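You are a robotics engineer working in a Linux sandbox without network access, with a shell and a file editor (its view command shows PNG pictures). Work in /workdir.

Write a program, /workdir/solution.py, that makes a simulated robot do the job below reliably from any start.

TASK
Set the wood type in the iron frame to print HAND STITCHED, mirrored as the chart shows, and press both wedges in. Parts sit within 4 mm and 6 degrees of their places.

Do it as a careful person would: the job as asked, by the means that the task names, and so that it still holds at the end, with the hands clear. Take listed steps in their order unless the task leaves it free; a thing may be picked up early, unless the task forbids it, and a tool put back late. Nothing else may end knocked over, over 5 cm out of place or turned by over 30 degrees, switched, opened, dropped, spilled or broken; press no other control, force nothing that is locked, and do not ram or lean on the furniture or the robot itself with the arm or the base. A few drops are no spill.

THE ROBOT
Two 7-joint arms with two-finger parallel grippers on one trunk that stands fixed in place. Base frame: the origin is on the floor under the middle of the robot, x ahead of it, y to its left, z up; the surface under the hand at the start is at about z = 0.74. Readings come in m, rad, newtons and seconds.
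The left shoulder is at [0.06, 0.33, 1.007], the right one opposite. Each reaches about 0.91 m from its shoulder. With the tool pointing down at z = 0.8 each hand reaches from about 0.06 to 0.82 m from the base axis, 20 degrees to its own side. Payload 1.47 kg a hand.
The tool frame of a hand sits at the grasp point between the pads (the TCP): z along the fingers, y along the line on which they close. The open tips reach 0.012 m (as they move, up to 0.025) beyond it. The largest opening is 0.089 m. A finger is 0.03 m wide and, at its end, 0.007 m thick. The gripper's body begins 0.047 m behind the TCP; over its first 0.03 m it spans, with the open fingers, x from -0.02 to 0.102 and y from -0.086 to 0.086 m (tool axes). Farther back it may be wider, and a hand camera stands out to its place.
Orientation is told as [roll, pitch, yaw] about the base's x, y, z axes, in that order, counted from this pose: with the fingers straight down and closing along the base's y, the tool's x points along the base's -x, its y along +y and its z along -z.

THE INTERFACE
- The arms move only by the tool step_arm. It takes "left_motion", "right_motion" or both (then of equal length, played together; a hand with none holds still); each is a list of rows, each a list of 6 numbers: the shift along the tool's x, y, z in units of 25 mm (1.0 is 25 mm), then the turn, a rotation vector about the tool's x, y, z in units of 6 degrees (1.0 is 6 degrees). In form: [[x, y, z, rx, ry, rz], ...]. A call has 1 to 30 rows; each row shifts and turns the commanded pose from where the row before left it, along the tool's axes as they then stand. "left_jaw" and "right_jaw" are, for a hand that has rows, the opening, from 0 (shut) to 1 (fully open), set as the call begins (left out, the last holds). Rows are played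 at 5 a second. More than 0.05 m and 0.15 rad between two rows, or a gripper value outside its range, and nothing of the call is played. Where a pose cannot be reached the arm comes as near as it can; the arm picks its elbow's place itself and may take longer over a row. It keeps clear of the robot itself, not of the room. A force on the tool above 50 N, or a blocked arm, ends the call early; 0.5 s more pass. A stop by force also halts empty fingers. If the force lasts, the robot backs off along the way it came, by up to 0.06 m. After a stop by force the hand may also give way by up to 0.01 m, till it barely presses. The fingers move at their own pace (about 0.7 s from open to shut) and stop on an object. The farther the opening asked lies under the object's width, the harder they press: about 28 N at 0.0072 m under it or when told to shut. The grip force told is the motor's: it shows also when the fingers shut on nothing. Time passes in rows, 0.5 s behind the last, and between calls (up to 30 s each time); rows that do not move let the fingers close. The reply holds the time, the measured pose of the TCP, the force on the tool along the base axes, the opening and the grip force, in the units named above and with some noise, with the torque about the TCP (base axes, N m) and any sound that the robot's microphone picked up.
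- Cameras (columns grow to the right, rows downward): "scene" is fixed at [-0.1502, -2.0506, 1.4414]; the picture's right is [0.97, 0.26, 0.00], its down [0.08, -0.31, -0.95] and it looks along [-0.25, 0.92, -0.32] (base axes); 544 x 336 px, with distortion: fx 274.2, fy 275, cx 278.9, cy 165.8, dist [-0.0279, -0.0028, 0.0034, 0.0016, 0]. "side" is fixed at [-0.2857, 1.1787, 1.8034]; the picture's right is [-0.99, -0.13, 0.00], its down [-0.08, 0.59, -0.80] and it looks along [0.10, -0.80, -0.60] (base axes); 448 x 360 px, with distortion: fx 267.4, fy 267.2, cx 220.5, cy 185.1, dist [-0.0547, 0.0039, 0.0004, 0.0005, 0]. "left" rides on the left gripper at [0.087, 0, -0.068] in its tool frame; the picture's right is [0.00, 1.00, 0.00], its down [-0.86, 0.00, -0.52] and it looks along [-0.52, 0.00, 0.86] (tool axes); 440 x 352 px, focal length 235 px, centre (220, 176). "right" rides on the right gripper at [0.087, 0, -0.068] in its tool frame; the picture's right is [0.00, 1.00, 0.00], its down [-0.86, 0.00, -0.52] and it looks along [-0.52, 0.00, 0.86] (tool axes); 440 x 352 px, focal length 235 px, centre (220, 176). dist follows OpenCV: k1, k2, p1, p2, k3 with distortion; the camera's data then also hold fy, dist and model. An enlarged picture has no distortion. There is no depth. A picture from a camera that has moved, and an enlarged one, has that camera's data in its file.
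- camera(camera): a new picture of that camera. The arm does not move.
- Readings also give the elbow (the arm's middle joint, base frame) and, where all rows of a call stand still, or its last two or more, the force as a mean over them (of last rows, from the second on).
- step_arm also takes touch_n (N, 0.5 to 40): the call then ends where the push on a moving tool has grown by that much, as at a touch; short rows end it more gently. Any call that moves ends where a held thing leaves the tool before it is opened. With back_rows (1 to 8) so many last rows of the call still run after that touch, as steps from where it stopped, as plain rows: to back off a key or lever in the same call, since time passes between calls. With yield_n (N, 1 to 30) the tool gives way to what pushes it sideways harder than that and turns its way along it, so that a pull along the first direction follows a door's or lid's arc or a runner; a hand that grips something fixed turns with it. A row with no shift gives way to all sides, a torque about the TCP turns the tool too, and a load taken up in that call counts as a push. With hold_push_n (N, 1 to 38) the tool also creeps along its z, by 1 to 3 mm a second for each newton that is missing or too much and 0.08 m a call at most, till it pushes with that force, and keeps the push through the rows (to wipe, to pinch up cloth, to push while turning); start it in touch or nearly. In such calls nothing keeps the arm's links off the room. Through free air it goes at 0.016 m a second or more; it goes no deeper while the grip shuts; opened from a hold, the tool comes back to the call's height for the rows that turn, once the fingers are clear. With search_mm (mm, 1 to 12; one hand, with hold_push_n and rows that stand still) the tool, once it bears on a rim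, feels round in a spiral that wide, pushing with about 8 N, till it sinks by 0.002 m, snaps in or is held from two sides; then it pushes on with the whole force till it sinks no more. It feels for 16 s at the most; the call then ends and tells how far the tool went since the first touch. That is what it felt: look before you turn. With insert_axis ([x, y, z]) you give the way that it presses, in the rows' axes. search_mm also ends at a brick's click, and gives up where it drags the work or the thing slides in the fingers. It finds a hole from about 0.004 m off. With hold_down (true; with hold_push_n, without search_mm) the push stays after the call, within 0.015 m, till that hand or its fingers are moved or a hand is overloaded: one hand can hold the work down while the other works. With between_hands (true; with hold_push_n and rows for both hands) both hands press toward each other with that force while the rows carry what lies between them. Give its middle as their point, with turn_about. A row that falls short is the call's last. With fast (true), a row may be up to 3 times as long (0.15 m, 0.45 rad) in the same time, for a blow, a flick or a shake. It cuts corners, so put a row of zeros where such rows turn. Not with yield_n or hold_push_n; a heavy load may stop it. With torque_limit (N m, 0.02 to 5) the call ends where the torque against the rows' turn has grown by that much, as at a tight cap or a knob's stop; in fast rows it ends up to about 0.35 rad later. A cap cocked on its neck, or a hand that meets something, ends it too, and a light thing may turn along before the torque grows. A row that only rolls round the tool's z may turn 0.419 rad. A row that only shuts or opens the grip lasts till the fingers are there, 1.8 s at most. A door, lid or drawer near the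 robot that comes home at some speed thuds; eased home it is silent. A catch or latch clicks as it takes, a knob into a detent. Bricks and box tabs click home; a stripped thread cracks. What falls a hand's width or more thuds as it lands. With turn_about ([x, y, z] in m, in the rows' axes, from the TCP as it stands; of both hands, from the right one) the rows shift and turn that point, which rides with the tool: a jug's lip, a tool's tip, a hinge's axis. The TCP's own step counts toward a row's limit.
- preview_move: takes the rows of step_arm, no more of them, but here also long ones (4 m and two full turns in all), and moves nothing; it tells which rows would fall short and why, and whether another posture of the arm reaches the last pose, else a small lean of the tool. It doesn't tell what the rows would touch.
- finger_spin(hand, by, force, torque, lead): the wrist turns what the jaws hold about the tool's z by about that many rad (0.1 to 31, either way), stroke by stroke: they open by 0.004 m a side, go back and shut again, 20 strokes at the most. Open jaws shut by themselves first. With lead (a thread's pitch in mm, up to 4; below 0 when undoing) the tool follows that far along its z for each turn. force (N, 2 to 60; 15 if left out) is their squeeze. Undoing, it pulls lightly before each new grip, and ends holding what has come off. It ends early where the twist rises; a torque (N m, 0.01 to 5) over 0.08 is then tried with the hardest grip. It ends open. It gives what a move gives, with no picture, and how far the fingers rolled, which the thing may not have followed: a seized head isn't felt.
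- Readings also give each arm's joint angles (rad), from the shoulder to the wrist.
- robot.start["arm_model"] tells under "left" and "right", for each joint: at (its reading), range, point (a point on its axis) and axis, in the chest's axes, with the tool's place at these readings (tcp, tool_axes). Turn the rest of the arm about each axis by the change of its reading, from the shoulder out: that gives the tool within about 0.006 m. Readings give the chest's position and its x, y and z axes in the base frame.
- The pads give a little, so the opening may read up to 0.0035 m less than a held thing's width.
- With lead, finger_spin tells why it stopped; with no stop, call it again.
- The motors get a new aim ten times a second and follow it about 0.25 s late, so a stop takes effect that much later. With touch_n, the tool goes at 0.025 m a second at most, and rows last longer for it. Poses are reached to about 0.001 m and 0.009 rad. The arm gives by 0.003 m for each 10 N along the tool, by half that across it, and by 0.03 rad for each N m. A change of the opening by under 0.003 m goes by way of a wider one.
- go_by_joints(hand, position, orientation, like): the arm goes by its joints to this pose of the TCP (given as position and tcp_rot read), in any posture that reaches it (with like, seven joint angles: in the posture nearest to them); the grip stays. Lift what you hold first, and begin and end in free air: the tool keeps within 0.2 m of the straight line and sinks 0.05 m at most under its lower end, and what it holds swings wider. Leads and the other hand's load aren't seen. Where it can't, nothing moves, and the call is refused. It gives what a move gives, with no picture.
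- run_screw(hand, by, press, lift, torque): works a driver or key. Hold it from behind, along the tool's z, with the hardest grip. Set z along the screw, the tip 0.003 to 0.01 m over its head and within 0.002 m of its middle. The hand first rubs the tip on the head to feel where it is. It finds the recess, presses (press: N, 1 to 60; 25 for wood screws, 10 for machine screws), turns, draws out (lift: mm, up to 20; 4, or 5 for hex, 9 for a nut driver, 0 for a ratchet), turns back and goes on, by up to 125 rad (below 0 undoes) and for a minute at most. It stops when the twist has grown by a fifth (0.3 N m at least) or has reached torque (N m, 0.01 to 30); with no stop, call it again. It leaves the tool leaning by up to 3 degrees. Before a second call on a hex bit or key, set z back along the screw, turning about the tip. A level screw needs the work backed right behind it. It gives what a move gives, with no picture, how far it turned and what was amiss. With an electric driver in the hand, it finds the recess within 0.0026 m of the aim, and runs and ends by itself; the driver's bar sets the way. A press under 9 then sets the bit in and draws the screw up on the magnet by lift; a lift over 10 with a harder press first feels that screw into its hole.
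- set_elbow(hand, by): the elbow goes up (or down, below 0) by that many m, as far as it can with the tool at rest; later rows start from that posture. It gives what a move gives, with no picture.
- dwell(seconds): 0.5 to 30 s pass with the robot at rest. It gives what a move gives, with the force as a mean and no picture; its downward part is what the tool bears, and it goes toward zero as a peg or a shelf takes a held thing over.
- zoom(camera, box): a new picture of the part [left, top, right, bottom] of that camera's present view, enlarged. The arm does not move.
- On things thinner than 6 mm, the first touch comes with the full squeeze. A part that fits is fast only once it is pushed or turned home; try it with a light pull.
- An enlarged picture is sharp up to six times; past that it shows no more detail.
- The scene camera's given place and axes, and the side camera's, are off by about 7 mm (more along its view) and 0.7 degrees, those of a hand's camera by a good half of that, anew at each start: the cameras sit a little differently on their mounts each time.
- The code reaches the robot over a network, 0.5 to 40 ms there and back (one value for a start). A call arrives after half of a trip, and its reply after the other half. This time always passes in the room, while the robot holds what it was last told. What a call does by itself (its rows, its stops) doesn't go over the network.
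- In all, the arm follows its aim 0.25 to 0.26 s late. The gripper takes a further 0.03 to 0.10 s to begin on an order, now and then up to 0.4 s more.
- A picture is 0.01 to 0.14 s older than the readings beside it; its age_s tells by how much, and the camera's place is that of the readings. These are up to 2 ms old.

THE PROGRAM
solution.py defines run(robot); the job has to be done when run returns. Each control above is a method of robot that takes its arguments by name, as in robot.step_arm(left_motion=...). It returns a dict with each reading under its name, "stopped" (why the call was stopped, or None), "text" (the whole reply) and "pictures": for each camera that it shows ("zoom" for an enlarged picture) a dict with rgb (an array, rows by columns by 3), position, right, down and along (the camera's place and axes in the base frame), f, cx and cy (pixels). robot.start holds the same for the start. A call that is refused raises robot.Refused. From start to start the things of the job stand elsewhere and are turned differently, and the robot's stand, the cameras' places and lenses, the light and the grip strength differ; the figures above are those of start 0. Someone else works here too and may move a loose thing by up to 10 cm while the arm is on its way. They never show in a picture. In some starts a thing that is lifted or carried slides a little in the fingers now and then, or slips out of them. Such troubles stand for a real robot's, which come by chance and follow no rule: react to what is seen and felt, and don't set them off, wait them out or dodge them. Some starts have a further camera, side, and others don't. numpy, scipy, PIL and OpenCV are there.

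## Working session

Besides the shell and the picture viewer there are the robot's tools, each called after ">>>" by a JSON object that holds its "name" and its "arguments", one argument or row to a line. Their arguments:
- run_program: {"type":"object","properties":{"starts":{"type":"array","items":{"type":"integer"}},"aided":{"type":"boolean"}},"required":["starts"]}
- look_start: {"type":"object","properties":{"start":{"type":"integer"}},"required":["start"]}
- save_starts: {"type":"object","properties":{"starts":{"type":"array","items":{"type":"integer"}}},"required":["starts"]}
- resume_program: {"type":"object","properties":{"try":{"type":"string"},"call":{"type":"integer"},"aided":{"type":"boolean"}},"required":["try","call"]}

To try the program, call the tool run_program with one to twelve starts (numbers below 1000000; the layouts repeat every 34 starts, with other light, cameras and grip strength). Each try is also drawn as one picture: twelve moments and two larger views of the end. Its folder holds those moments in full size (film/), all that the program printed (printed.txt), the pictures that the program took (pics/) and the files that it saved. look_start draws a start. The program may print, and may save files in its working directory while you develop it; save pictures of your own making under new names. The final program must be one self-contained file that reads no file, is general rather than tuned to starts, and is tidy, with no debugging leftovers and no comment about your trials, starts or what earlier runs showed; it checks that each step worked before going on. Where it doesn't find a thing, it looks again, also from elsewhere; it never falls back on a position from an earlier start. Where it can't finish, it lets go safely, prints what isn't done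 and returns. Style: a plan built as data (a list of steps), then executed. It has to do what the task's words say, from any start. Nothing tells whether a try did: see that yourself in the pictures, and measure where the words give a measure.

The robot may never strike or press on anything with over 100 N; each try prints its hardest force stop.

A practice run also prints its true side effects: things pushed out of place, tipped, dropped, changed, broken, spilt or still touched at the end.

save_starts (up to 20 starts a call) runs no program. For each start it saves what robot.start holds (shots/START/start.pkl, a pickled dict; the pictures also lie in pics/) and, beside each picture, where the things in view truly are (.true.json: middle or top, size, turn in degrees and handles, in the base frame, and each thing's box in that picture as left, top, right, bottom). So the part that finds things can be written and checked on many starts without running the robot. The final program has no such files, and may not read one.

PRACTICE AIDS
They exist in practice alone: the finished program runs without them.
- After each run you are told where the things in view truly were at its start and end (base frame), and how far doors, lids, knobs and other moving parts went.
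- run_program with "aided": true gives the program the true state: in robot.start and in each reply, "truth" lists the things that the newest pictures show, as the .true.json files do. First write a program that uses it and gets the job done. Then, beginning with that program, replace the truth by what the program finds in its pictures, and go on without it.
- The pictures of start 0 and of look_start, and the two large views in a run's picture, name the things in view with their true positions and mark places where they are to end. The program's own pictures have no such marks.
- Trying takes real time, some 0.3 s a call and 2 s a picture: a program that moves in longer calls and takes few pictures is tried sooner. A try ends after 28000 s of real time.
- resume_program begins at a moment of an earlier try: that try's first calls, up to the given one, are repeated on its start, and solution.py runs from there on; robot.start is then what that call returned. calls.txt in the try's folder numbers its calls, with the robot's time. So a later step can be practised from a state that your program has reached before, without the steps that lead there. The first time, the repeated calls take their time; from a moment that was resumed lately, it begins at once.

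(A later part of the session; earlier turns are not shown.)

```bash
cd /workdir; cat > lst2.py <<'E'
import json,glob,sys,pickle,numpy as np
def things(s):
    th={}
    for f in glob.glob(f'shots/{s}/pics/*.true.json'):
        for t in json.load(open(f))['things']:
            th[(t['name'],tuple(t['centre']))]=t
    return [th[k] for k in sorted(th)]
if __name__=='__main__':
  allp=[]
  for s in range(34):
    th=things(s)
    st=pickle.load(open(f'shots/{s}/start.pkl','rb'))
    fr=[t for t in th if 'frame' in t['name']][0]
    P=np.array([t['centre'] for t in th]); allp.append(P)
    print('==',s,len(th),'side' in st['pictures'],'frame',fr['centre'],fr['yaw'],fr['tilt'],'x',P[:,0].min(),P[:,0].max(),'y',P[:,1].min(),P[:,1].max())
    c=np.array(fr['centre']);a=np.radians(fr['yaw']);R=np.array([[np.cos(a),np.sin(a)],[-np.sin(a),np.cos(a)]])
    for t in th:
        l=R@(np.array(t['centre'])-c)[:2]
        if t is not fr and (t['tilt']>0 or (abs(l[0])<.11 and abs(l[1])<.065)): print('     ',t['name'],'loc',np.round(l*1000),t['centre'][2],'yaw',(t['yaw']-fr['yaw']+180)%360-180,'tilt',t['tilt'],t['foot_top_z'])
E
python3 lst2.py
```

```text
== 0 16 True frame [0.499, 0.008, 0.748] -93.0 0 x 0.366 0.654 y -0.392 0.392
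      letter h block loc [-24. -25.] 0.763 yaw 179.0 tilt 57 [0.746, 0.779]
      letter s block loc [52. 23.] 0.763 yaw 5.0 tilt 55 [0.746, 0.779]
== 1 16 True frame [0.655, 0.03, 0.748] -90.0 0 x 0.474 0.811 y -0.335 0.397
      letter c block loc [36. 71.] 0.749 yaw 31.0 tilt 90 [0.74, 0.758]
      letter t block loc [-37. -79.] 0.752 yaw -7.0 tilt 90 [0.74, 0.764]
      sprig block loc [ 15. -70.] 0.763 yaw 71.0 tilt 24 [0.739, 0.787]
== 2 16 True frame [0.543, 0.146, 0.748] -104.0 0 x 0.347 0.654 y -0.306 0.549
      letter n block loc [18. 24.] 0.763 yaw 8.0 tilt 36 [0.746, 0.779]
== 3 16 True frame [0.539, -0.104, 0.748] 13.0 0 x 0.412 0.716 y -0.398 0.32
      brass wedge loc [ 25. -30.] 0.762 yaw -176.0 tilt 73 [0.746, 0.779]
      letter i block loc [-13.  48.] 0.769 yaw -119.0 tilt 0 [0.757, 0.78]
      letter t block loc [-95.  87.] 0.749 yaw -90.0 tilt 90 [0.74, 0.757]
      sprig block loc [-127.  -60.] 0.752 yaw 107.0 tilt 90 [0.74, 0.764]
== 4 16 True frame [0.574, 0.007, 0.748] -98.0 0 x 0.376 0.721 y -0.462 0.348
      letter h block loc [131. -55.] 0.75 yaw 9.0 tilt 90 [0.74, 0.761]
      letter t block loc [-11. -26.] 0.763 yaw 64.0 tilt 33 [0.746, 0.779]
      letter t block loc [84. 48.] 0.769 yaw 159.0 tilt 0 [0.757, 0.78]
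== 5 16 True frame [0.52, 0.088, 0.748] -93.0 0 x 0.404 0.685 y -0.369 0.396
      letter d block loc [-35.   5.] 0.769 yaw -167.0 tilt 0 [0.757, 0.78]
      letter s block loc [-48. -88.] 0.748 yaw -84.0 tilt 90 [0.74, 0.757]
== 6 16 True frame [0.546, 0.064, 0.748] -87.0 0 x 0.379 0.708 y -0.405 0.402
      brass wedge loc [ 96. -46.] 0.774 yaw -99.0 tilt 0 [0.757, 0.791]
      letter d block loc [ -4. -83.] 0.749 yaw 70.0 tilt 90 [0.74, 0.759]
      letter h block loc [-49. -40.] 0.769 yaw 126.0 tilt 0 [0.757, 0.78]
== 7 16 True frame [0.605, 0.03, 0.748] -90.0 0 x 0.43 0.711 y -0.422 0.454
      letter i block loc [-108.  -65.] 0.752 yaw 56.0 tilt 0 [0.74, 0.763]
== 8 16 True frame [0.556, -0.065, 0.748] -89.0 0 x 0.379 0.716 y -0.505 0.247
      brass wedge loc [27. 32.] 0.76 yaw -91.0 tilt 60 [0.744, 0.775]
      letter s block loc [-36. -38.] 0.769 yaw -104.0 tilt 0 [0.757, 0.78]
== 9 16 True frame [0.599, 0.021, 0.748] -92.0 0 x 0.434 0.754 y -0.123 0.457
      brass wedge loc [139.  -1.] 0.748 yaw 178.0 tilt 90 [0.74, 0.756]
      letter c block loc [ 47. -22.] 0.761 yaw 91.0 tilt 54 [0.746, 0.775]
      letter h block loc [-40. -24.] 0.763 yaw 176.0 tilt 38 [0.746, 0.779]
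      letter s block loc [143.  42.] 0.748 yaw -149.0 tilt 90 [0.74, 0.757]
== 10 16 True frame [0.643, 0.062, 0.748] -89.0 0 x 0.459 0.805 y -0.147 0.447
      letter a block loc [-388. -177.] 0.75 yaw 61.0 tilt 90 [0.74, 0.76]
      letter d block loc [ 18. -22.] 0.761 yaw 88.0 tilt 49 [0.746, 0.776]
      letter i block loc [-94. -21.] 0.769 yaw -165.0 tilt 0 [0.757, 0.78]
      letter t block loc [27. 24.] 0.764 yaw 25.0 tilt 24 [0.748, 0.781]
== 11 16 True frame [0.605, 0.03, 0.748] -90.0 0 x 0.471 0.764 y -0.258 0.365
      letter c block loc [-51.  47.] 0.769 yaw 101.0 tilt 0 [0.757, 0.78]
      letter d block loc [ 30. -25.] 0.769 yaw -30.0 tilt 0 [0.757, 0.78]
      letter e block loc [-123. -134.] 0.748 yaw -23.0 tilt 90 [0.74, 0.756]
      letter h block loc [71. 18.] 0.769 yaw 132.0 tilt 0 [0.757, 0.78]
      letter i block loc [-59. -79.] 0.746 yaw -66.0 tilt 90 [0.74, 0.751]
      letter n block loc [ 3. 23.] 0.764 yaw -25.0 tilt 33 [0.746, 0.782]
== 12 16 True frame [0.587, -0.013, 0.748] -83.0 0 x 0.478 0.743 y -0.449 0.409
      brass wedge loc [434. -45.] 0.748 yaw -143.0 tilt 90 [0.74, 0.756]
      letter e block loc [-20. -24.] 0.759 yaw -84.0 tilt 0 [0.747, 0.77]
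      letter n block loc [-59.  24.] 0.763 yaw -5.0 tilt 34 [0.746, 0.779]
== 13 16 True frame [0.605, 0.08, 0.748] -90.0 0 x 0.481 0.741 y -0.202 0.508
      letter d block loc [ 72. -42.] 0.769 yaw 163.0 tilt 0 [0.757, 0.78]
      letter n block loc [73. 12.] 0.769 yaw -142.0 tilt 0 [0.757, 0.78]
      letter s block loc [-79.  54.] 0.769 yaw 123.0 tilt 0 [0.757, 0.78]
== 14 16 True frame [0.542, 0.049, 0.748] 92.0 0 x 0.361 0.714 y -0.39 0.402
      letter d block loc [31. -2.] 0.769 yaw 60.0 tilt 0 [0.757, 0.78]
      letter e block loc [ 91. -13.] 0.769 yaw 30.0 tilt 0 [0.757, 0.78]
== 15 16 True frame [0.502, 0.111, 0.748] -90.0 0 x 0.338 0.671 y -0.345 0.429
      letter i block loc [-13. -39.] 0.769 yaw -123.0 tilt 0 [0.757, 0.78]
      letter t block loc [128. -88.] 0.749 yaw -171.0 tilt 90 [0.74, 0.757]
      sprig block loc [25. 23.] 0.763 yaw -180.0 tilt 40 [0.746, 0.78]
== 16 16 True frame [0.505, 0.08, 0.748] -90.0 0 x 0.327 0.683 y -0.334 0.453
      letter d block loc [-39. -26.] 0.761 yaw -86.0 tilt 48 [0.746, 0.776]
      letter h block loc [-213.  178.] 0.75 yaw 167.0 tilt 90 [0.74, 0.761]
      letter i block loc [-132.  -86.] 0.746 yaw 53.0 tilt 90 [0.74, 0.751]
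      sprig block loc [ 63. -16.] 0.769 yaw 71.0 tilt 0 [0.757, 0.78]
== 17 16 True frame [0.676, -0.032, 0.748] -88.0 0 x 0.47 0.806 y -0.453 0.374
      letter h block loc [ 52. -87.] 0.75 yaw -162.0 tilt 90 [0.74, 0.761]
      letter h block loc [-96.  24.] 0.769 yaw -58.0 tilt 0 [0.757, 0.78]
      letter s block loc [ 8. 42.] 0.769 yaw -21.0 tilt 0 [0.757, 0.78]
      letter t block loc [ 59. -26.] 0.761 yaw 86.0 tilt 60 [0.746, 0.776]
== 18 16 True frame [0.584, 0.024, 0.748] -84.0 0 x 0.373 0.683 y -0.4 0.317
      brass wedge loc [28. 23.] 0.77 yaw 126.0 tilt 6 [0.751, 0.788]
      letter c block loc [-68. -49.] 0.769 yaw -155.0 tilt 0 [0.757, 0.78]
      letter h block loc [-67.  43.] 0.769 yaw -155.0 tilt 0 [0.757, 0.78]
      letter s block loc [-21. -27.] 0.764 yaw -180.0 tilt 18 [0.749, 0.778]
      letter t block loc [144.  27.] 0.749 yaw 112.0 tilt 90 [0.74, 0.757]
== 19 16 True frame [0.605, -0.07, 0.748] -90.0 0 x 0.433 0.776 y -0.432 0.252
      brass wedge loc [ 61. -26.] 0.764 yaw -78.0 tilt 0 [0.747, 0.781]
      letter s block loc [96. 36.] 0.769 yaw -151.0 tilt 0 [0.757, 0.78]
== 20 16 True frame [0.592, 0.059, 0.748] -97.0 0 x 0.45 0.725 y -0.404 0.401
      letter d block loc [-85. -54.] 0.769 yaw 18.0 tilt 0 [0.757, 0.78]
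      letter h block loc [16. -0.] 0.769 yaw -94.0 tilt 0 [0.757, 0.78]
      letter s block loc [-82. -17.] 0.769 yaw -85.0 tilt 0 [0.757, 0.78]
      sprig block loc [ 6. 53.] 0.769 yaw -11.0 tilt 0 [0.757, 0.78]
== 21 16 True frame [0.545, 0.061, 0.748] 17.0 0 x 0.327 0.648 y -0.341 0.394
      letter n block loc [-53. -25.] 0.761 yaw -90.0 tilt 58 [0.746, 0.775]
      sprig block loc [54. 34.] 0.769 yaw -50.0 tilt 0 [0.757, 0.78]
== 22 16 True frame [0.644, 0.138, 0.748] -89.0 0 x 0.474 0.816 y -0.296 0.549
      letter c block loc [-47. -46.] 0.769 yaw -94.0 tilt 0 [0.757, 0.78]
      letter d block loc [ 30. -69.] 0.749 yaw -75.0 tilt 90 [0.74, 0.759]
      letter i block loc [ -9. -21.] 0.759 yaw 82.0 tilt 0 [0.747, 0.77]
      sprig block loc [ 84. -22.] 0.769 yaw -173.0 tilt 0 [0.757, 0.78]
== 23 16 True frame [0.671, -0.006, 0.748] -74.0 0 x 0.492 0.811 y -0.346 0.308
      letter d block loc [-31. -26.] 0.761 yaw 90.0 tilt 53 [0.746, 0.775]
      letter h block loc [-121.   21.] 0.752 yaw -89.0 tilt 90 [0.74, 0.764]
      sprig block loc [65. 89.] 0.752 yaw 10.0 tilt 90 [0.74, 0.764]
== 24 16 True frame [0.668, 0.008, 0.748] -93.0 0 x 0.482 0.805 y -0.339 0.448
      brass wedge loc [ 17. -37.] 0.774 yaw -152.0 tilt 0 [0.757, 0.791]
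      letter c block loc [-20.  42.] 0.769 yaw 79.0 tilt 0 [0.757, 0.78]
      letter h block loc [ 98. -26.] 0.769 yaw -99.0 tilt 0 [0.757, 0.78]
      sprig block loc [-54. -10.] 0.769 yaw 149.0 tilt 0 [0.757, 0.78]
== 25 16 True frame [0.519, 0.011, 0.748] 176.0 0 x 0.455 0.697 y -0.459 0.401
      sprig block loc [-96. -22.] 0.769 yaw 60.0 tilt 0 [0.757, 0.78]
== 26 16 True frame [0.533, 0.049, 0.748] 140.0 0 x 0.489 0.762 y -0.357 0.34
== 27 16 True frame [0.699, -0.089, 0.748] -95.0 0 x 0.426 0.778 y -0.483 0.268
      letter e block loc [-29.  77.] 0.752 yaw 171.0 tilt 90 [0.74, 0.764]
      letter h block loc [-25. -72.] 0.758 yaw 146.0 tilt 38 [0.739, 0.777]
      sprig block loc [  48. -109.] 0.752 yaw -1.0 tilt 180 [0.74, 0.763]
== 28 16 True frame [0.581, 0.012, 0.748] -92.0 0 x 0.467 0.766 y -0.341 0.444
      letter d block loc [-38. -24.] 0.764 yaw 34.0 tilt 25 [0.747, 0.781]
      letter n block loc [62. 92.] 0.752 yaw 12.0 tilt 90 [0.74, 0.764]
== 29 16 True frame [0.613, 0.014, 0.748] 48.0 0 x 0.39 0.762 y -0.396 0.389
      letter c block loc [297.  67.] 0.749 yaw -35.0 tilt 90 [0.74, 0.758]
      letter h block loc [70. 44.] 0.769 yaw -80.0 tilt 0 [0.757, 0.78]
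== 30 16 True frame [0.656, 0.133, 0.748] -88.0 0 x 0.508 0.79 y -0.23 0.545
      brass wedge loc [57. -3.] 0.774 yaw -58.0 tilt 0 [0.757, 0.791]
== 31 16 True frame [0.589, 0.002, 0.748] -92.0 0 x 0.407 0.728 y -0.357 0.453
      letter h block loc [-26.  24.] 0.769 yaw 63.0 tilt 0 [0.757, 0.78]
      letter t block loc [54. -0.] 0.769 yaw 21.0 tilt 0 [0.757, 0.78]
== 32 16 True frame [0.674, 0.057, 0.748] -93.0 0 x 0.471 0.821 y -0.291 0.444
      letter a block loc [-76.  41.] 0.769 yaw 41.0 tilt 0 [0.757, 0.78]
      letter d block loc [36. 24.] 0.764 yaw -139.0 tilt 26 [0.747, 0.781]
      letter i block loc [-44. -20.] 0.758 yaw 88.0 tilt 55 [0.746, 0.769]
      letter s block loc [-6. 25.] 0.764 yaw -42.0 tilt 34 [0.746, 0.781]
      letter t block loc [128. -23.] 0.752 yaw 88.0 tilt 90 [0.74, 0.764]
== 33 16 True frame [0.528, 0.066, 0.748] 123.0 0 x 0.473 0.772 y -0.338 0.35
      letter e block loc [-40.  23.] 0.763 yaw 177.0 tilt 58 [0.746, 0.779]
      letter s block loc [-1.  3.] 0.769 yaw 49.0 tilt 0 [0.757, 0.78]
      letter t block loc [-52. -21.] 0.759 yaw -85.0 tilt 90 [0.747, 0.771]
      sprig block loc [ 53. -47.] 0.769 yaw -159.0 tilt 0 [0.757, 0.78]
```

```bash
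cd /workdir; mkdir -p dev; cat > dev/base.py <<'E'
import numpy as np, cv2, pickle, json
from scipy.spatial.transform import Rotation as Rot
R0=np.diag([-1.,1.,-1.])
def rot_of(rpy): return Rot.from_euler('xyz',rpy).as_matrix()@R0
def rpy_of(R): return Rot.from_matrix(R@R0.T).as_euler('xyz')
def Rz(a): return Rot.from_rotvec([0,0,a]).as_matrix()
def Ry(a): return Rot.from_rotvec([0,a,0]).as_matrix()
def Rx(a): return Rot.from_rotvec([a,0,0]).as_matrix()
class Bot:
    def __init__(s,robot):
        s.r=robot; s.last=robot.start; s.n=0
        s.cmd={h:s.pose(h) for h in('left','right')}
    def pose(s,h): return np.array(s.last[h+'_position']),rot_of(s.last[h+'_tcp_rot'])
    def rows(s,p0,Ra,p1,Rb,step=0.045,turn=0.14):
        rv=Rot.from_matrix(Ra.T@Rb).as_rotvec()
        n=max(1,int(np.ceil(max(np.linalg.norm(p1-p0)/step,np.linalg.norm(rv)/turn))))
        out=[];R=Ra
        for i in range(n):
            out.append(list(R.T@(p1-p0)/n/0.025)+list(rv/n/np.radians(6)))
            R=R@Rot.from_rotvec(rv/n).as_matrix()
        return [[float(v) for v in r] for r in out]
    def move(s,h,p,R,jaw=None,step=0.045,**kw):
        p=np.array(p,float)
        rows=s.rows(*s.pose(h),p,R,step)
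        for i in range(0,len(rows),30):
            a={h+'_motion':rows[i:i+30]}
            if jaw is not None: a[h+'_jaw']=jaw
            s.last=s.r.step_arm(**a,**kw)
        return s.last
    def save(s,pic,name):
        pickle.dump(pic,open(name+'.pkl','wb'))
        cv2.imwrite(name+'.png',pic['rgb'][:,:,::-1])
E
cat > dev/e1.py <<'E'
def run(robot):
    b=Bot(robot)
    print([k for k in dir(robot) if not k.startswith('_')])
    r=b.move('right',[0.45,-0.4,1.05],R0)
    print(r['text'], list(r['pictures']))
    r=b.move('left',[0.55,0.05,1.0],Ry(-0.45)@R0)
    print(r['text'], list(r['pictures']))
    r=robot.camera(camera='left'); b.save(r['pictures']['left'],'a')
    for i,box in enumerate([[110,88,330,264],[0,0,440,352],[183,147,257,205]]):
        r=robot.zoom(camera='left',box=box); p=r['pictures']['zoom']; b.save(p,f'z{i}'); print({k:v for k,v in p.items() if k!='rgb'},p['rgb'].shape,r['time'])
    print(r['text'])
    r=b.move('left',[0.54,0.01,0.87],Ry(0.54)@R0)
    print(r['text'])
    r=robot.camera(camera='left'); b.save(r['pictures']['left'],'b')
    for i,box in enumerate([[70,40,370,280]]):
        r=robot.zoom(camera='left',box=box); p=r['pictures']['zoom']; b.save(p,f'y{i}'); print({k:v for k,v in p.items() if k!='rgb'},p['rgb'].shape)
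E
cat dev/base.py dev/e1.py > solution.py
```

```text
(no output)
```

>>> {"name": "run_program", "arguments": {
  "starts": [0],
  "aided": true
}}

```text
start 0: the program crashed; ended at 3 s after 4 calls; force stops 0; side effects: none; picture: runs/004_start0/film.png
truly, at the start (base frame, m): iron type frame middle [0.499, 0.008, 0.748], turned -93.0 degrees; letter h block middle [0.407, 0.068, 0.752], turned 45.0 degrees; letter a block middle [0.378, 0.392, 0.752], turned -168.0 degrees; letter n block middle [0.39, -0.069, 0.752], turned 75.0 degrees; letter d block middle [0.627, 0.038, 0.752], turned -67.0 degrees; sprig block middle [0.654, -0.079, 0.752], turned 121.0 degrees; letter s block middle [0.519, -0.045, 0.763], turned -88.0 degrees; letter t block middle [0.522, -0.351, 0.768], turned 149.0 degrees; letter i block middle [0.623, 0.31, 0.768], turned 100.0 degrees; letter t block middle [0.384, -0.112, 0.752], turned -139.0 degrees; letter c block middle [0.544, 0.165, 0.768], turned 0.0 degrees; letter h block middle [0.475, 0.033, 0.763], turned 86.0 degrees; letter e block middle [0.616, 0.235, 0.768], turned 135.0 degrees; letter d block middle [0.464, -0.138, 0.752], turned -98.0 degrees; brass wedge middle [0.632, -0.303, 0.773], turned 57.0 degrees; brass wedge middle [0.366, -0.392, 0.773], turned 13.0 degrees
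truly, at the end (base frame, m): iron type frame middle [0.499, 0.008, 0.748], turned -93.0 degrees; letter a block middle [0.378, 0.392, 0.752], turned -168.0 degrees; letter d block middle [0.627, 0.038, 0.752], turned -67.0 degrees; sprig block middle [0.654, -0.079, 0.752], turned 121.0 degrees; letter s block middle [0.519, -0.045, 0.763], turned -88.0 degrees; letter t block middle [0.522, -0.351, 0.768], turned 149.0 degrees; letter i block middle [0.623, 0.31, 0.768], turned 100.0 degrees; letter t block middle [0.384, -0.112, 0.752], turned -139.0 degrees; letter c block middle [0.544, 0.165, 0.768], turned 0.0 degrees; letter e block middle [0.616, 0.235, 0.768], turned 135.0 degrees; letter d block middle [0.464, -0.138, 0.752], turned -98.0 degrees; brass wedge middle [0.632, -0.303, 0.773], turned 57.0 degrees; brass wedge middle [0.366, -0.392, 0.773], turned 13.0 degrees; letter k block middle [0.42, 0.185, 0.768], turned -90.0 degrees; letter r block middle [0.582, -0.395, 0.768], turned -93.0 degrees; wedge parts board middle [0.501, -0.32, 0.75], turned -93.0 degrees
['Refused', 'start']
time: 1.1
left_position: [0.4434, 0.1325, 0.9955]
left_tcp_rot: [0.0, 0.0, 0.002]
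left_wrist_force: [-0.3, 0.0, 0.5]
left_ft_torque: [-0.03, -0.03, 0.01]
left_grip_width: 0.0889
left_gripper_force: 0.1
left_joint angles: [0.939, -0.161, -0.436, 2.115, -0.073, 1.173, -2.606]
left_elbow: [0.0796, 0.3445, 1.3064]
right_position: [0.4493, -0.3996, 1.0496]
right_tcp_rot: [0.0, -0.005, 0.0]
right_wrist_force: [-0.4, 1.3, -0.8]
right_ft_torque: [0.01, -0.02, 0.03]
right_grip_width: 0.0888
right_gripper_force: 0.0
right_joint angles: [1.307, -0.838, -1.023, 2.047, -0.689, 1.604, -2.697]
right_elbow: [0.052, -0.5348, 1.2245]
right joints allow a turn about the tool's z of: [6.283, -0.698]
chest position: [0.0001, 0.0002, 1.0071]
chest axes: [[1.0, -0.0001, 0.0], [0.0001, 1.0, -0.0001], [0.0, 0.0001, 1.0]] []
time: 2.5
left_position: [0.5498, 0.0469, 0.999]
left_tcp_rot: [-0.002, -0.45, -0.002]
left_wrist_force: [0.4, 0.2, 0.1]
left_ft_torque: [0.02, 0.02, 0.02]
left_grip_width: 0.0889
left_gripper_force: 0.0
left_joint angles: [0.948, 0.058, -0.361, 2.023, -0.346, 0.712, -2.332]
left_elbow: [0.1116, 0.2876, 1.2973]
right_position: [0.4493, -0.3998, 1.0497]
right_tcp_rot: [0.0, 0.0, 0.0]
right_wrist_force: [-0.7, 0.2, 0.4]
right_ft_torque: [-0.02, 0.02, -0.01]
right_grip_width: 0.0888
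right_gripper_force: 0.0
right_joint angles: [1.311, -0.836, -1.026, 2.042, -0.688, 1.607, -2.698]
right_elbow: [0.0543, -0.5352, 1.2245]
left joints allow a turn about the tool's z of: [0.698, -5.411]
chest position: [0.0001, 0.0001, 1.0071]
chest axes: [[1.0, 0.0, 0.0], [0.0, 1.0, 0.0], [0.0, 0.0, 1.0]] []
Traceback (most recent call last):
  File "solution.py", line 42, in run
    r=robot.zoom(camera='left',box=box); p=r['pictures']['zoom']; b.save(p,f'z{i}'); print({k:v for k,v in p.items() if k!='rgb'},p['rgb'].shape,r['time'])
                                                                                                                                                 ~^^^^^^^^
KeyError: 'time'
```

```bash
cd /workdir; sed -i "s/,p\['rgb'\].shape,r\['time'\])/,p['rgb'].shape,list(r))/" dev/e1.py; cat dev/base.py dev/e1.py > solution.py; ls -R runs/004_start0
```

```text
runs/004_start0:
a.pkl
a.png
calls.txt
film
film.png
pics
printed.txt
solution.py
z0.pkl
z0.png

runs/004_start0/film:
00_0s.png
01_0s.png
02_0s.png
03_0s.png
04_0s.png
05_0s.png
06_3s.png
07_3s.png
08_3s.png
09_3s.png
10_3s.png
11_3s.png

runs/004_start0/pics:
000_left.json
000_left.png
000_right.json
000_right.png
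000_scene.json
000_scene.png
000_side.json
000_side.png
003_left.json
003_left.png
004_zoom.json
004_zoom.png
```

>>> {"name": "run_program", "arguments": {
  "starts": [0],
  "aided": true
}}

```text
start 0: the program ran to its end; ended at 5 s after 9 calls; force stops 0; side effects: none; picture: runs/005_start0/film.png
truly, at the start (base frame, m): iron type frame middle [0.499, 0.008, 0.748], turned -93.0 degrees; letter h block middle [0.407, 0.068, 0.752], turned 45.0 degrees; letter a block middle [0.378, 0.392, 0.752], turned -168.0 degrees; letter n block middle [0.39, -0.069, 0.752], turned 75.0 degrees; letter d block middle [0.627, 0.038, 0.752], turned -67.0 degrees; sprig block middle [0.654, -0.079, 0.752], turned 121.0 degrees; letter s block middle [0.519, -0.045, 0.763], turned -88.0 degrees; letter t block middle [0.522, -0.351, 0.768], turned 149.0 degrees; letter i block middle [0.623, 0.31, 0.768], turned 100.0 degrees; letter t block middle [0.384, -0.112, 0.752], turned -139.0 degrees; letter c block middle [0.544, 0.165, 0.768], turned 0.0 degrees; letter h block middle [0.475, 0.033, 0.763], turned 86.0 degrees; letter e block middle [0.616, 0.235, 0.768], turned 135.0 degrees; letter d block middle [0.464, -0.138, 0.752], turned -98.0 degrees; brass wedge middle [0.632, -0.303, 0.773], turned 57.0 degrees; brass wedge middle [0.366, -0.392, 0.773], turned 13.0 degrees
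truly, at the end (base frame, m): iron type frame middle [0.499, 0.008, 0.748], turned -93.0 degrees; letter h block middle [0.407, 0.068, 0.752], turned 45.0 degrees; letter a block middle [0.378, 0.392, 0.752], turned -168.0 degrees; letter n block middle [0.39, -0.069, 0.752], turned 75.0 degrees; letter d block middle [0.627, 0.038, 0.752], turned -67.0 degrees; sprig block middle [0.654, -0.079, 0.752], turned 121.0 degrees; letter s block middle [0.519, -0.045, 0.763], turned -88.0 degrees; letter t block middle [0.522, -0.351, 0.768], turned 149.0 degrees; letter i block middle [0.623, 0.31, 0.768], turned 100.0 degrees; letter t block middle [0.384, -0.112, 0.752], turned -139.0 degrees; letter c block middle [0.544, 0.165, 0.768], turned 0.0 degrees; letter h block middle [0.475, 0.033, 0.763], turned 86.0 degrees; letter e block middle [0.616, 0.235, 0.768], turned 135.0 degrees; letter d block middle [0.464, -0.138, 0.752], turned -98.0 degrees; brass wedge middle [0.632, -0.303, 0.773], turned 57.0 degrees; brass wedge middle [0.366, -0.392, 0.773], turned 13.0 degrees
t_force: [-0.7, 0.1, 0.3]
right_ft_torque: [-0.01, 0.02, -0.01]
right_grip_width: 0.0888
right_gripper_force: 0.0
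right_joint angles: [1.311, -0.834, -1.026, 2.04, -0.688, 1.607, -2.698]
right_elbow: [0.0543, -0.5352, 1.2245]
left joints allow a turn about the tool's z of: [0.698, -5.411]
chest position: [0.0001, 0.0001, 1.0071]
chest axes: [[1.0, 0.0, 0.0], [0.0, 1.0, 0.0], [0.0, 0.0, 1.0]] []
{'position': array([0.4432, 0.0464, 1.0227]), 'right': array([-1.1e-03,  1.0e+00,  6.0e-04]), 'down': array([0.548 , 0.    , 0.8365]), 'along': array([ 0.8365,  0.0012, -0.548 ]), 'f': 470.7, 'cx': 220.0, 'cy': 176.0, 'age_s': 0.019} (352, 440, 3) ['stopped', 'text', '2.00 times; it has an f, cx and cy of its own', 'truth', 'pictures']
{'position': array([0.443 , 0.0464, 1.0227]), 'right': array([-9.e-04,  1.e+00,  5.e-04]), 'down': array([5.478e-01, 1.000e-04, 8.365e-01]), 'along': array([ 0.8365,  0.001 , -0.5478]), 'f': 235.4, 'cx': 220.0, 'cy': 176.0, 'age_s': 0.039} (352, 440, 3) ['stopped', 'text', '1.00 times; it has an f, cx and cy of its own', 'truth', 'pictures']
{'position': array([0.4429, 0.0464, 1.0225]), 'right': array([-7.e-04,  1.e+00,  5.e-04]), 'down': array([ 0.5477, -0.    ,  0.8366]), 'along': array([ 0.8366,  0.0009, -0.5477]), 'f': 1399.4, 'cx': 220.0, 'cy': 176.0, 'age_s': 0.036} (352, 440, 3) ['stopped', 'text', '5.94 times; it has an f, cx and cy of its own', 'truth', 'pictures']
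5.94 times; it has an f, cx and cy of its own
time: 4.8
left_position: [0.5398, 0.0116, 0.8702]
left_tcp_rot: [0.002, 0.539, -0.004]
left_wrist_force: [0.0, 0.6, 0.3]
left_ft_torque: [-0.01, -0.02, 0.04]
left_grip_width: 0.0889
left_gripper_force: 0.2
left_joint angles: [0.572, 0.951, -0.197, 0.902, 0.375, 1.799, -2.737]
left_elbow: [0.2924, 0.1944, 1.1333]
right_position: [0.4497, -0.4, 1.0497]
right_tcp_rot: [0.0, 0.0, 0.0]
right_wrist_force: [-0.1, 0.1, -0.1]
right_ft_torque: [-0.01, -0.03, 0.01]
right_grip_width: 0.0888
right_gripper_force: 0.1
right_joint angles: [1.311, -0.834, -1.026, 2.042, -0.688, 1.607, -2.698]
right_elbow: [0.0543, -0.5352, 1.2245]
left joints allow a turn about the tool's z of: [0.349, -5.934]
chest position: [0.0002, 0.0001, 1.0071]
chest axes: [[1.0, 0.0, 0.0], [0.0, 1.0, 0.0], [0.0, 0.0, 1.0]]
{'position': array([0.5011, 0.011 , 0.9729]), 'right': array([0.0047, 1.    , 0.0016]), 'down': array([ 1.    , -0.0047,  0.004 ]), 'along': array([ 0.004 ,  0.0016, -1.    ]), 'f': 345.2, 'cx': 220.0, 'cy': 199.5, 'age_s': 0.03} (352, 440, 3)
```

View /workdir/runs/005_start0/a.png

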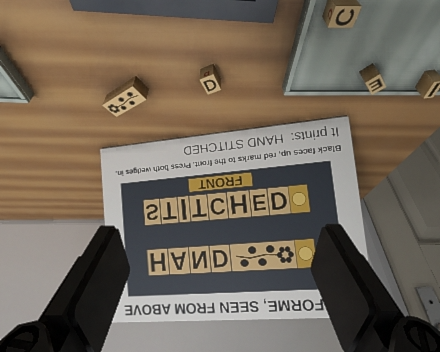

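View /workdir/runs/005_start0/z0.png

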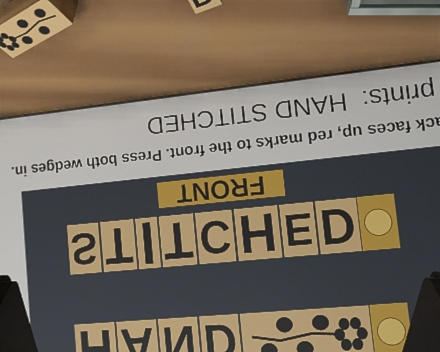

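View /workdir/runs/005_start0/y0.png

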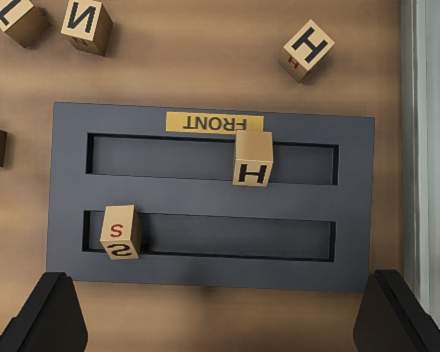

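View /workdir/runs/005_start0/film.png

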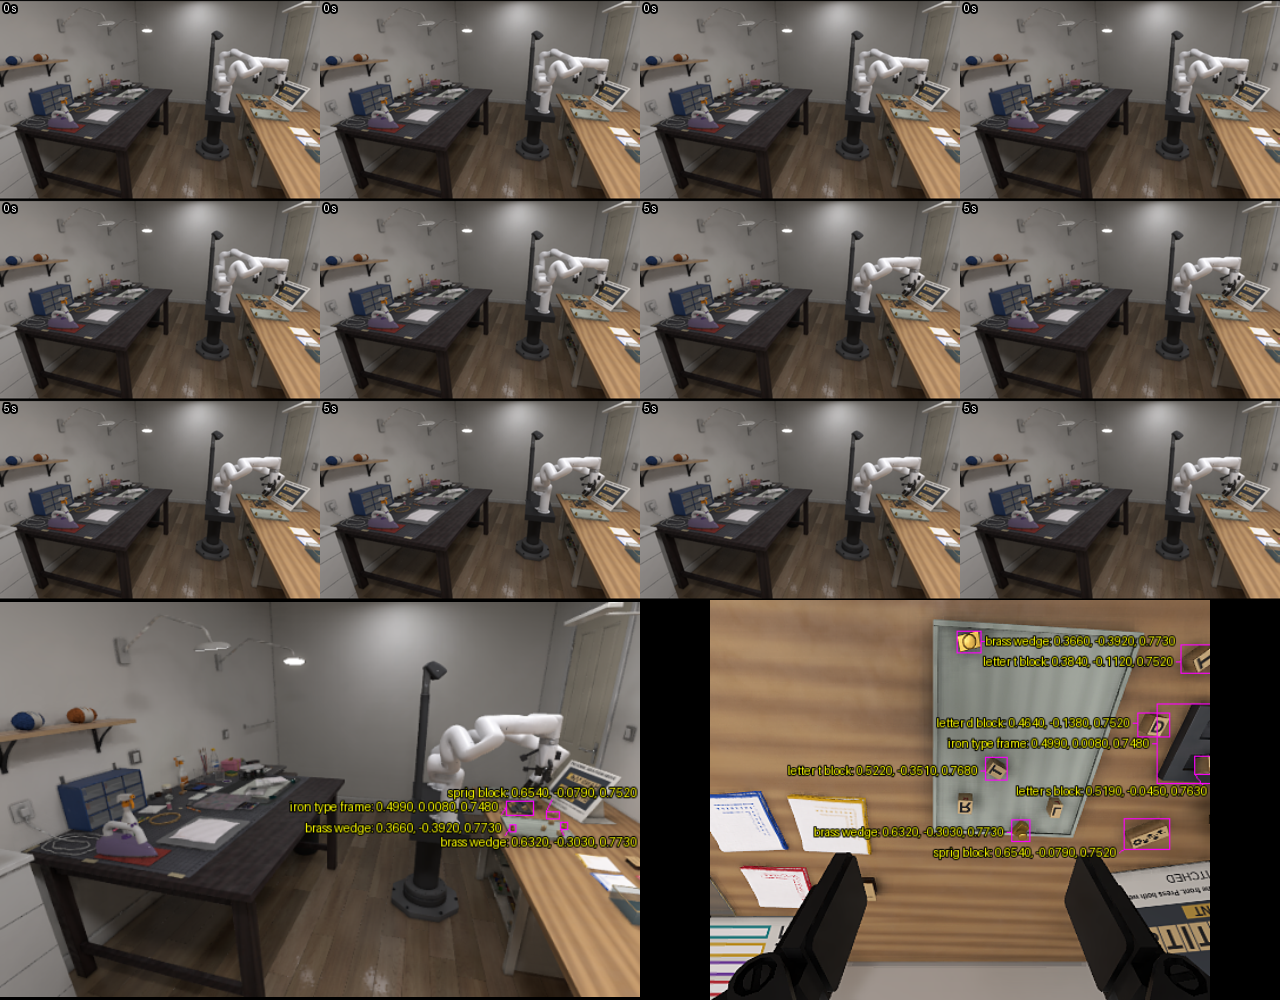

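```bash
cd /workdir; mkdir -p v; cat > dev/mont.py <<'E'
import pickle,cv2,numpy as np,sys
def mont(ims,cols):
    h=max(i.shape[0] for i in ims);w=max(i.shape[1] for i in ims)
    rows=(len(ims)+cols-1)//cols
    o=np.zeros((rows*h,cols*w,3),np.uint8)
    for k,i in enumerate(ims): o[k//cols*h:k//cols*h+i.shape[0],k%cols*w:k%cols*w+i.shape[1]]=i
    return o
if __name__=='__main__':
  for part,rng in enumerate([range(0,17),range(17,34)]):
    ims=[]
    for s in rng:
        st=pickle.load(open(f'shots/{s}/start.pkl','rb'))
        im=st['pictures']['left']['rgb'][:,:,::-1].copy()
        cv2.putText(im,str(s),(5,25),0,1,(0,255,255),2); ims.append(cv2.resize(im,None,fx=.75,fy=.75,interpolation=cv2.INTER_AREA))
    cv2.imwrite(f'v/m{part}.png',mont(ims,5))
E
python3 dev/mont.py
```

```text
(no output)
```

View /workdir/v/m0.png

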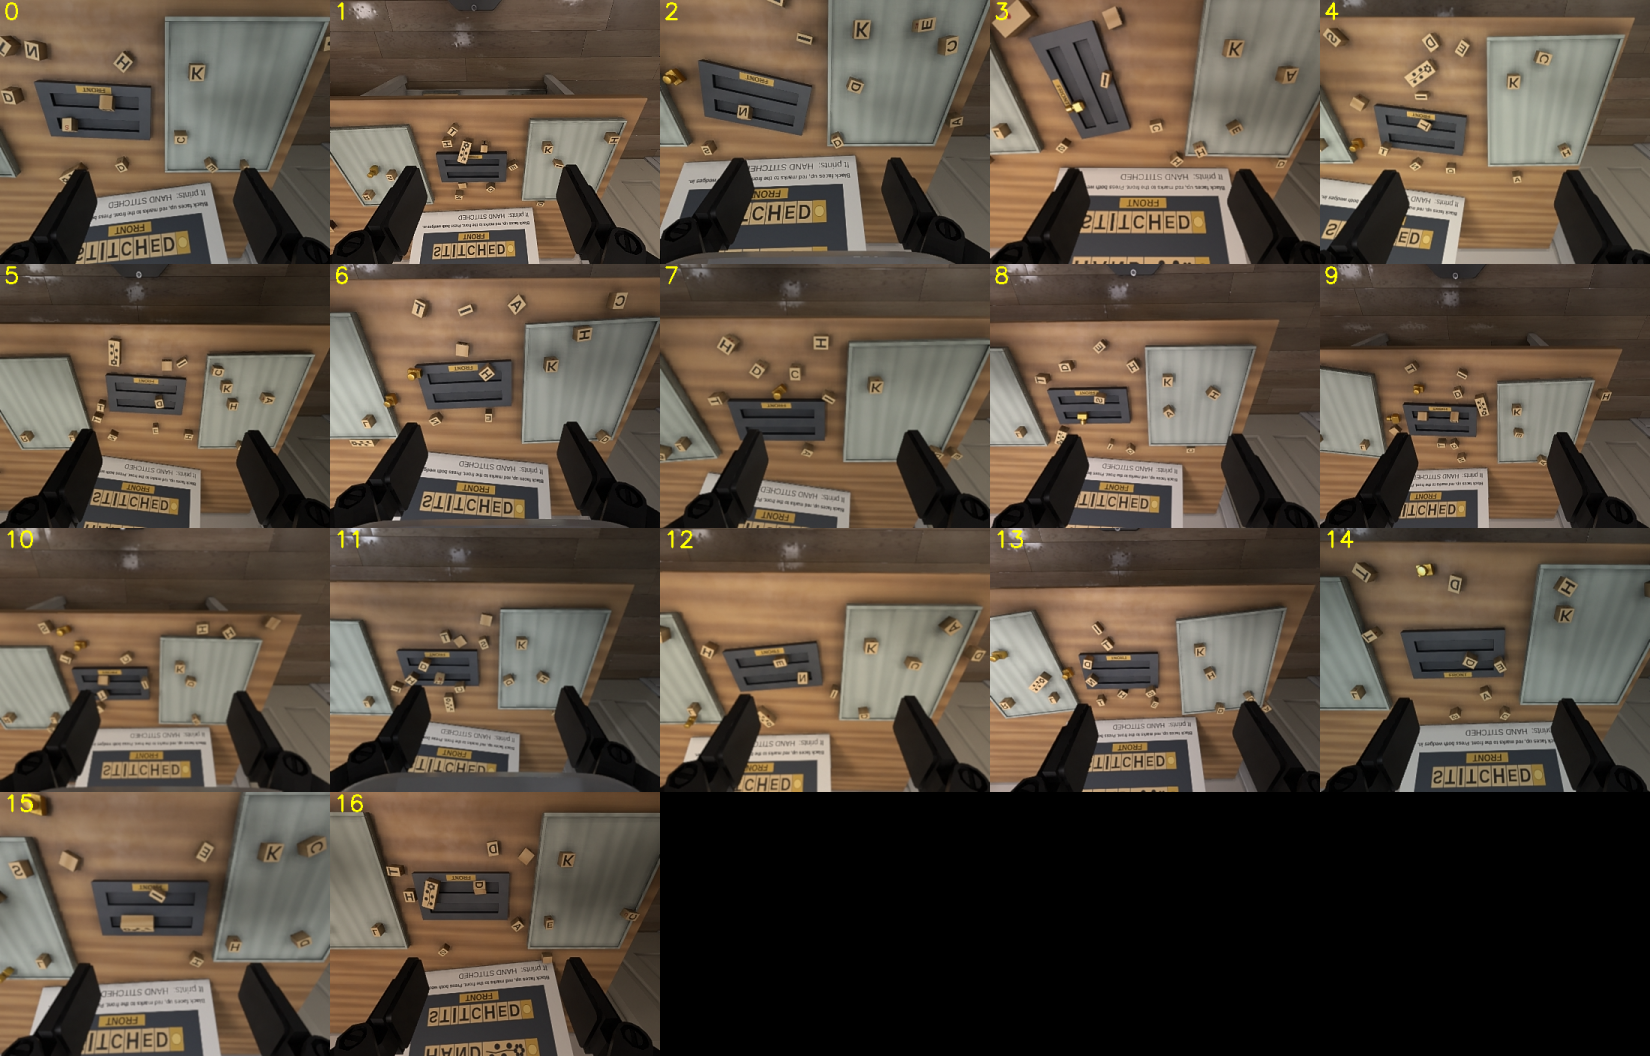

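View /workdir/v/m1.png

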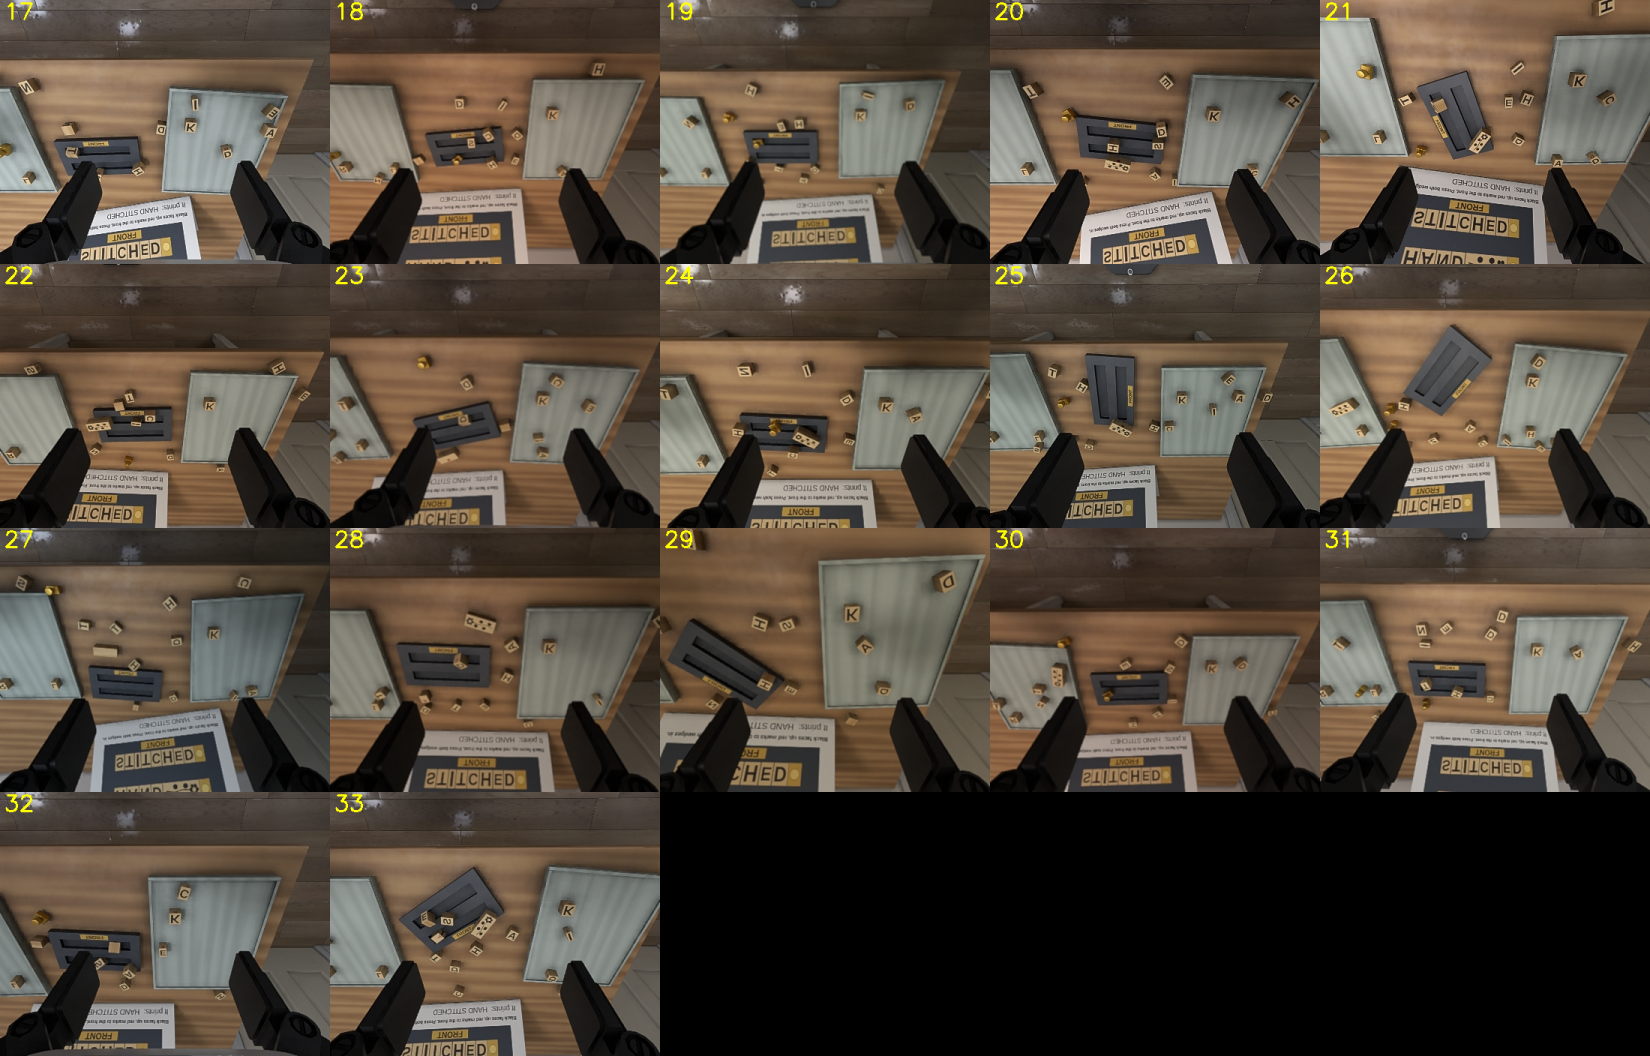

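```bash
cd /workdir; cat >> dev/base.py <<'E'
CAM=np.array([0.087,0,-0.068]); ALONG=np.array([-0.518,0,0.8554])
def look_pose(target,dist,az,el):
    """camera at dist from target; az = tool yaw; el = camera lean from straight down (forward +)"""
    R=Rz(az)@Ry(0.5445-el)@R0
    return np.array(target)-R@ALONG*dist-R@CAM,R
def project(pic,P):
    d=np.asarray(P)-pic['position']; z=d@pic['along']
    return np.stack([pic['cx']+pic['f']*(d@pic['right'])/z,pic['cy']+pic['f']*(d@pic['down'])/z],-1)
def zoom_at(b,h,P,k):
    p,R=b.pose(h); d=R.T@(np.array(P)-p)-CAM
    z=d@ALONG; u=220+235.4*d[1]/z; v=176+235.4*(d@np.array([-.8554,0,-.518]))/z
    w,hh=220/k,176/k
    u=np.clip(u,w,440-w); v=np.clip(v,hh,352-hh)
    r=b.r.zoom(camera=h,box=[float(u-w),float(v-hh),float(u+w),float(v+hh)])
    return r['pictures']['zoom']
E
cat > dev/e2.py <<'E'
import time
def run(robot):
    b=Bot(robot)
    t0=time.time()
    W=[0.366,-0.392,0.773]
    for i,(az,el) in enumerate([(0.227,0),(0.227,0.9),(0.227+1.57,0.9),(0.227+0.8,0.8)]):
        p,R=look_pose(W,0.16 if el==0 else 0.2,az,el)
        b.move('right',p+[0,0,.05],R); r=b.move('right',p,R)
        print(p,r['right_position'],r['stopped'])
        b.save(zoom_at(b,'right',W,5),f'w{i}')
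    print(time.time()-t0)
    b.move('right',[0.4,-0.4,1.0],R0)
    F=np.array([0.499,0.008,0.757])
    for i,(dy,az,el) in enumerate([(0.07,0,0),(0.07,0,0.6),(0.07,-1.2,0.6),(-0.07,0,0)]):
        p,R=look_pose(F+[0,dy,0],0.2,az,el)
        b.move('left',p+[0,0,.05],R); r=b.move('left',p,R)
        print(p,r['left_position'],r['stopped'])
        b.save(zoom_at(b,'left',F+[0,dy,0],2.2),f'f{i}')
    b.move('left',[0.4,0.25,1.0],R0)
    # finger reach
    b.move('right',[0.42,-0.56,0.85],R0)
    for j in [1,0.75,0.55,0.4,0.27,0.15,0]:
        b.move('right',[0.42,-0.56,0.78],R0,jaw=j)
        r=robot.step_arm(right_motion=[[0,0,0,0,0,0]]*4); b.last=r
        b.save(robot.camera(camera='right')['pictures']['right'],f'j{int(j*100)}')
        r=b.move('right',[0.42,-0.56,0.745],R0,step=0.002,touch_n=3)
        print(j,r['right_grip_width'],r['right_position'],r['right_wrist_force'],r['stopped'])
    print(r['text'])
    b.move('right',[0.42,-0.56,0.85],R0)
    print(time.time()-t0)
E
cat dev/base.py dev/e2.py > solution.py
```

```text
(no output)
```

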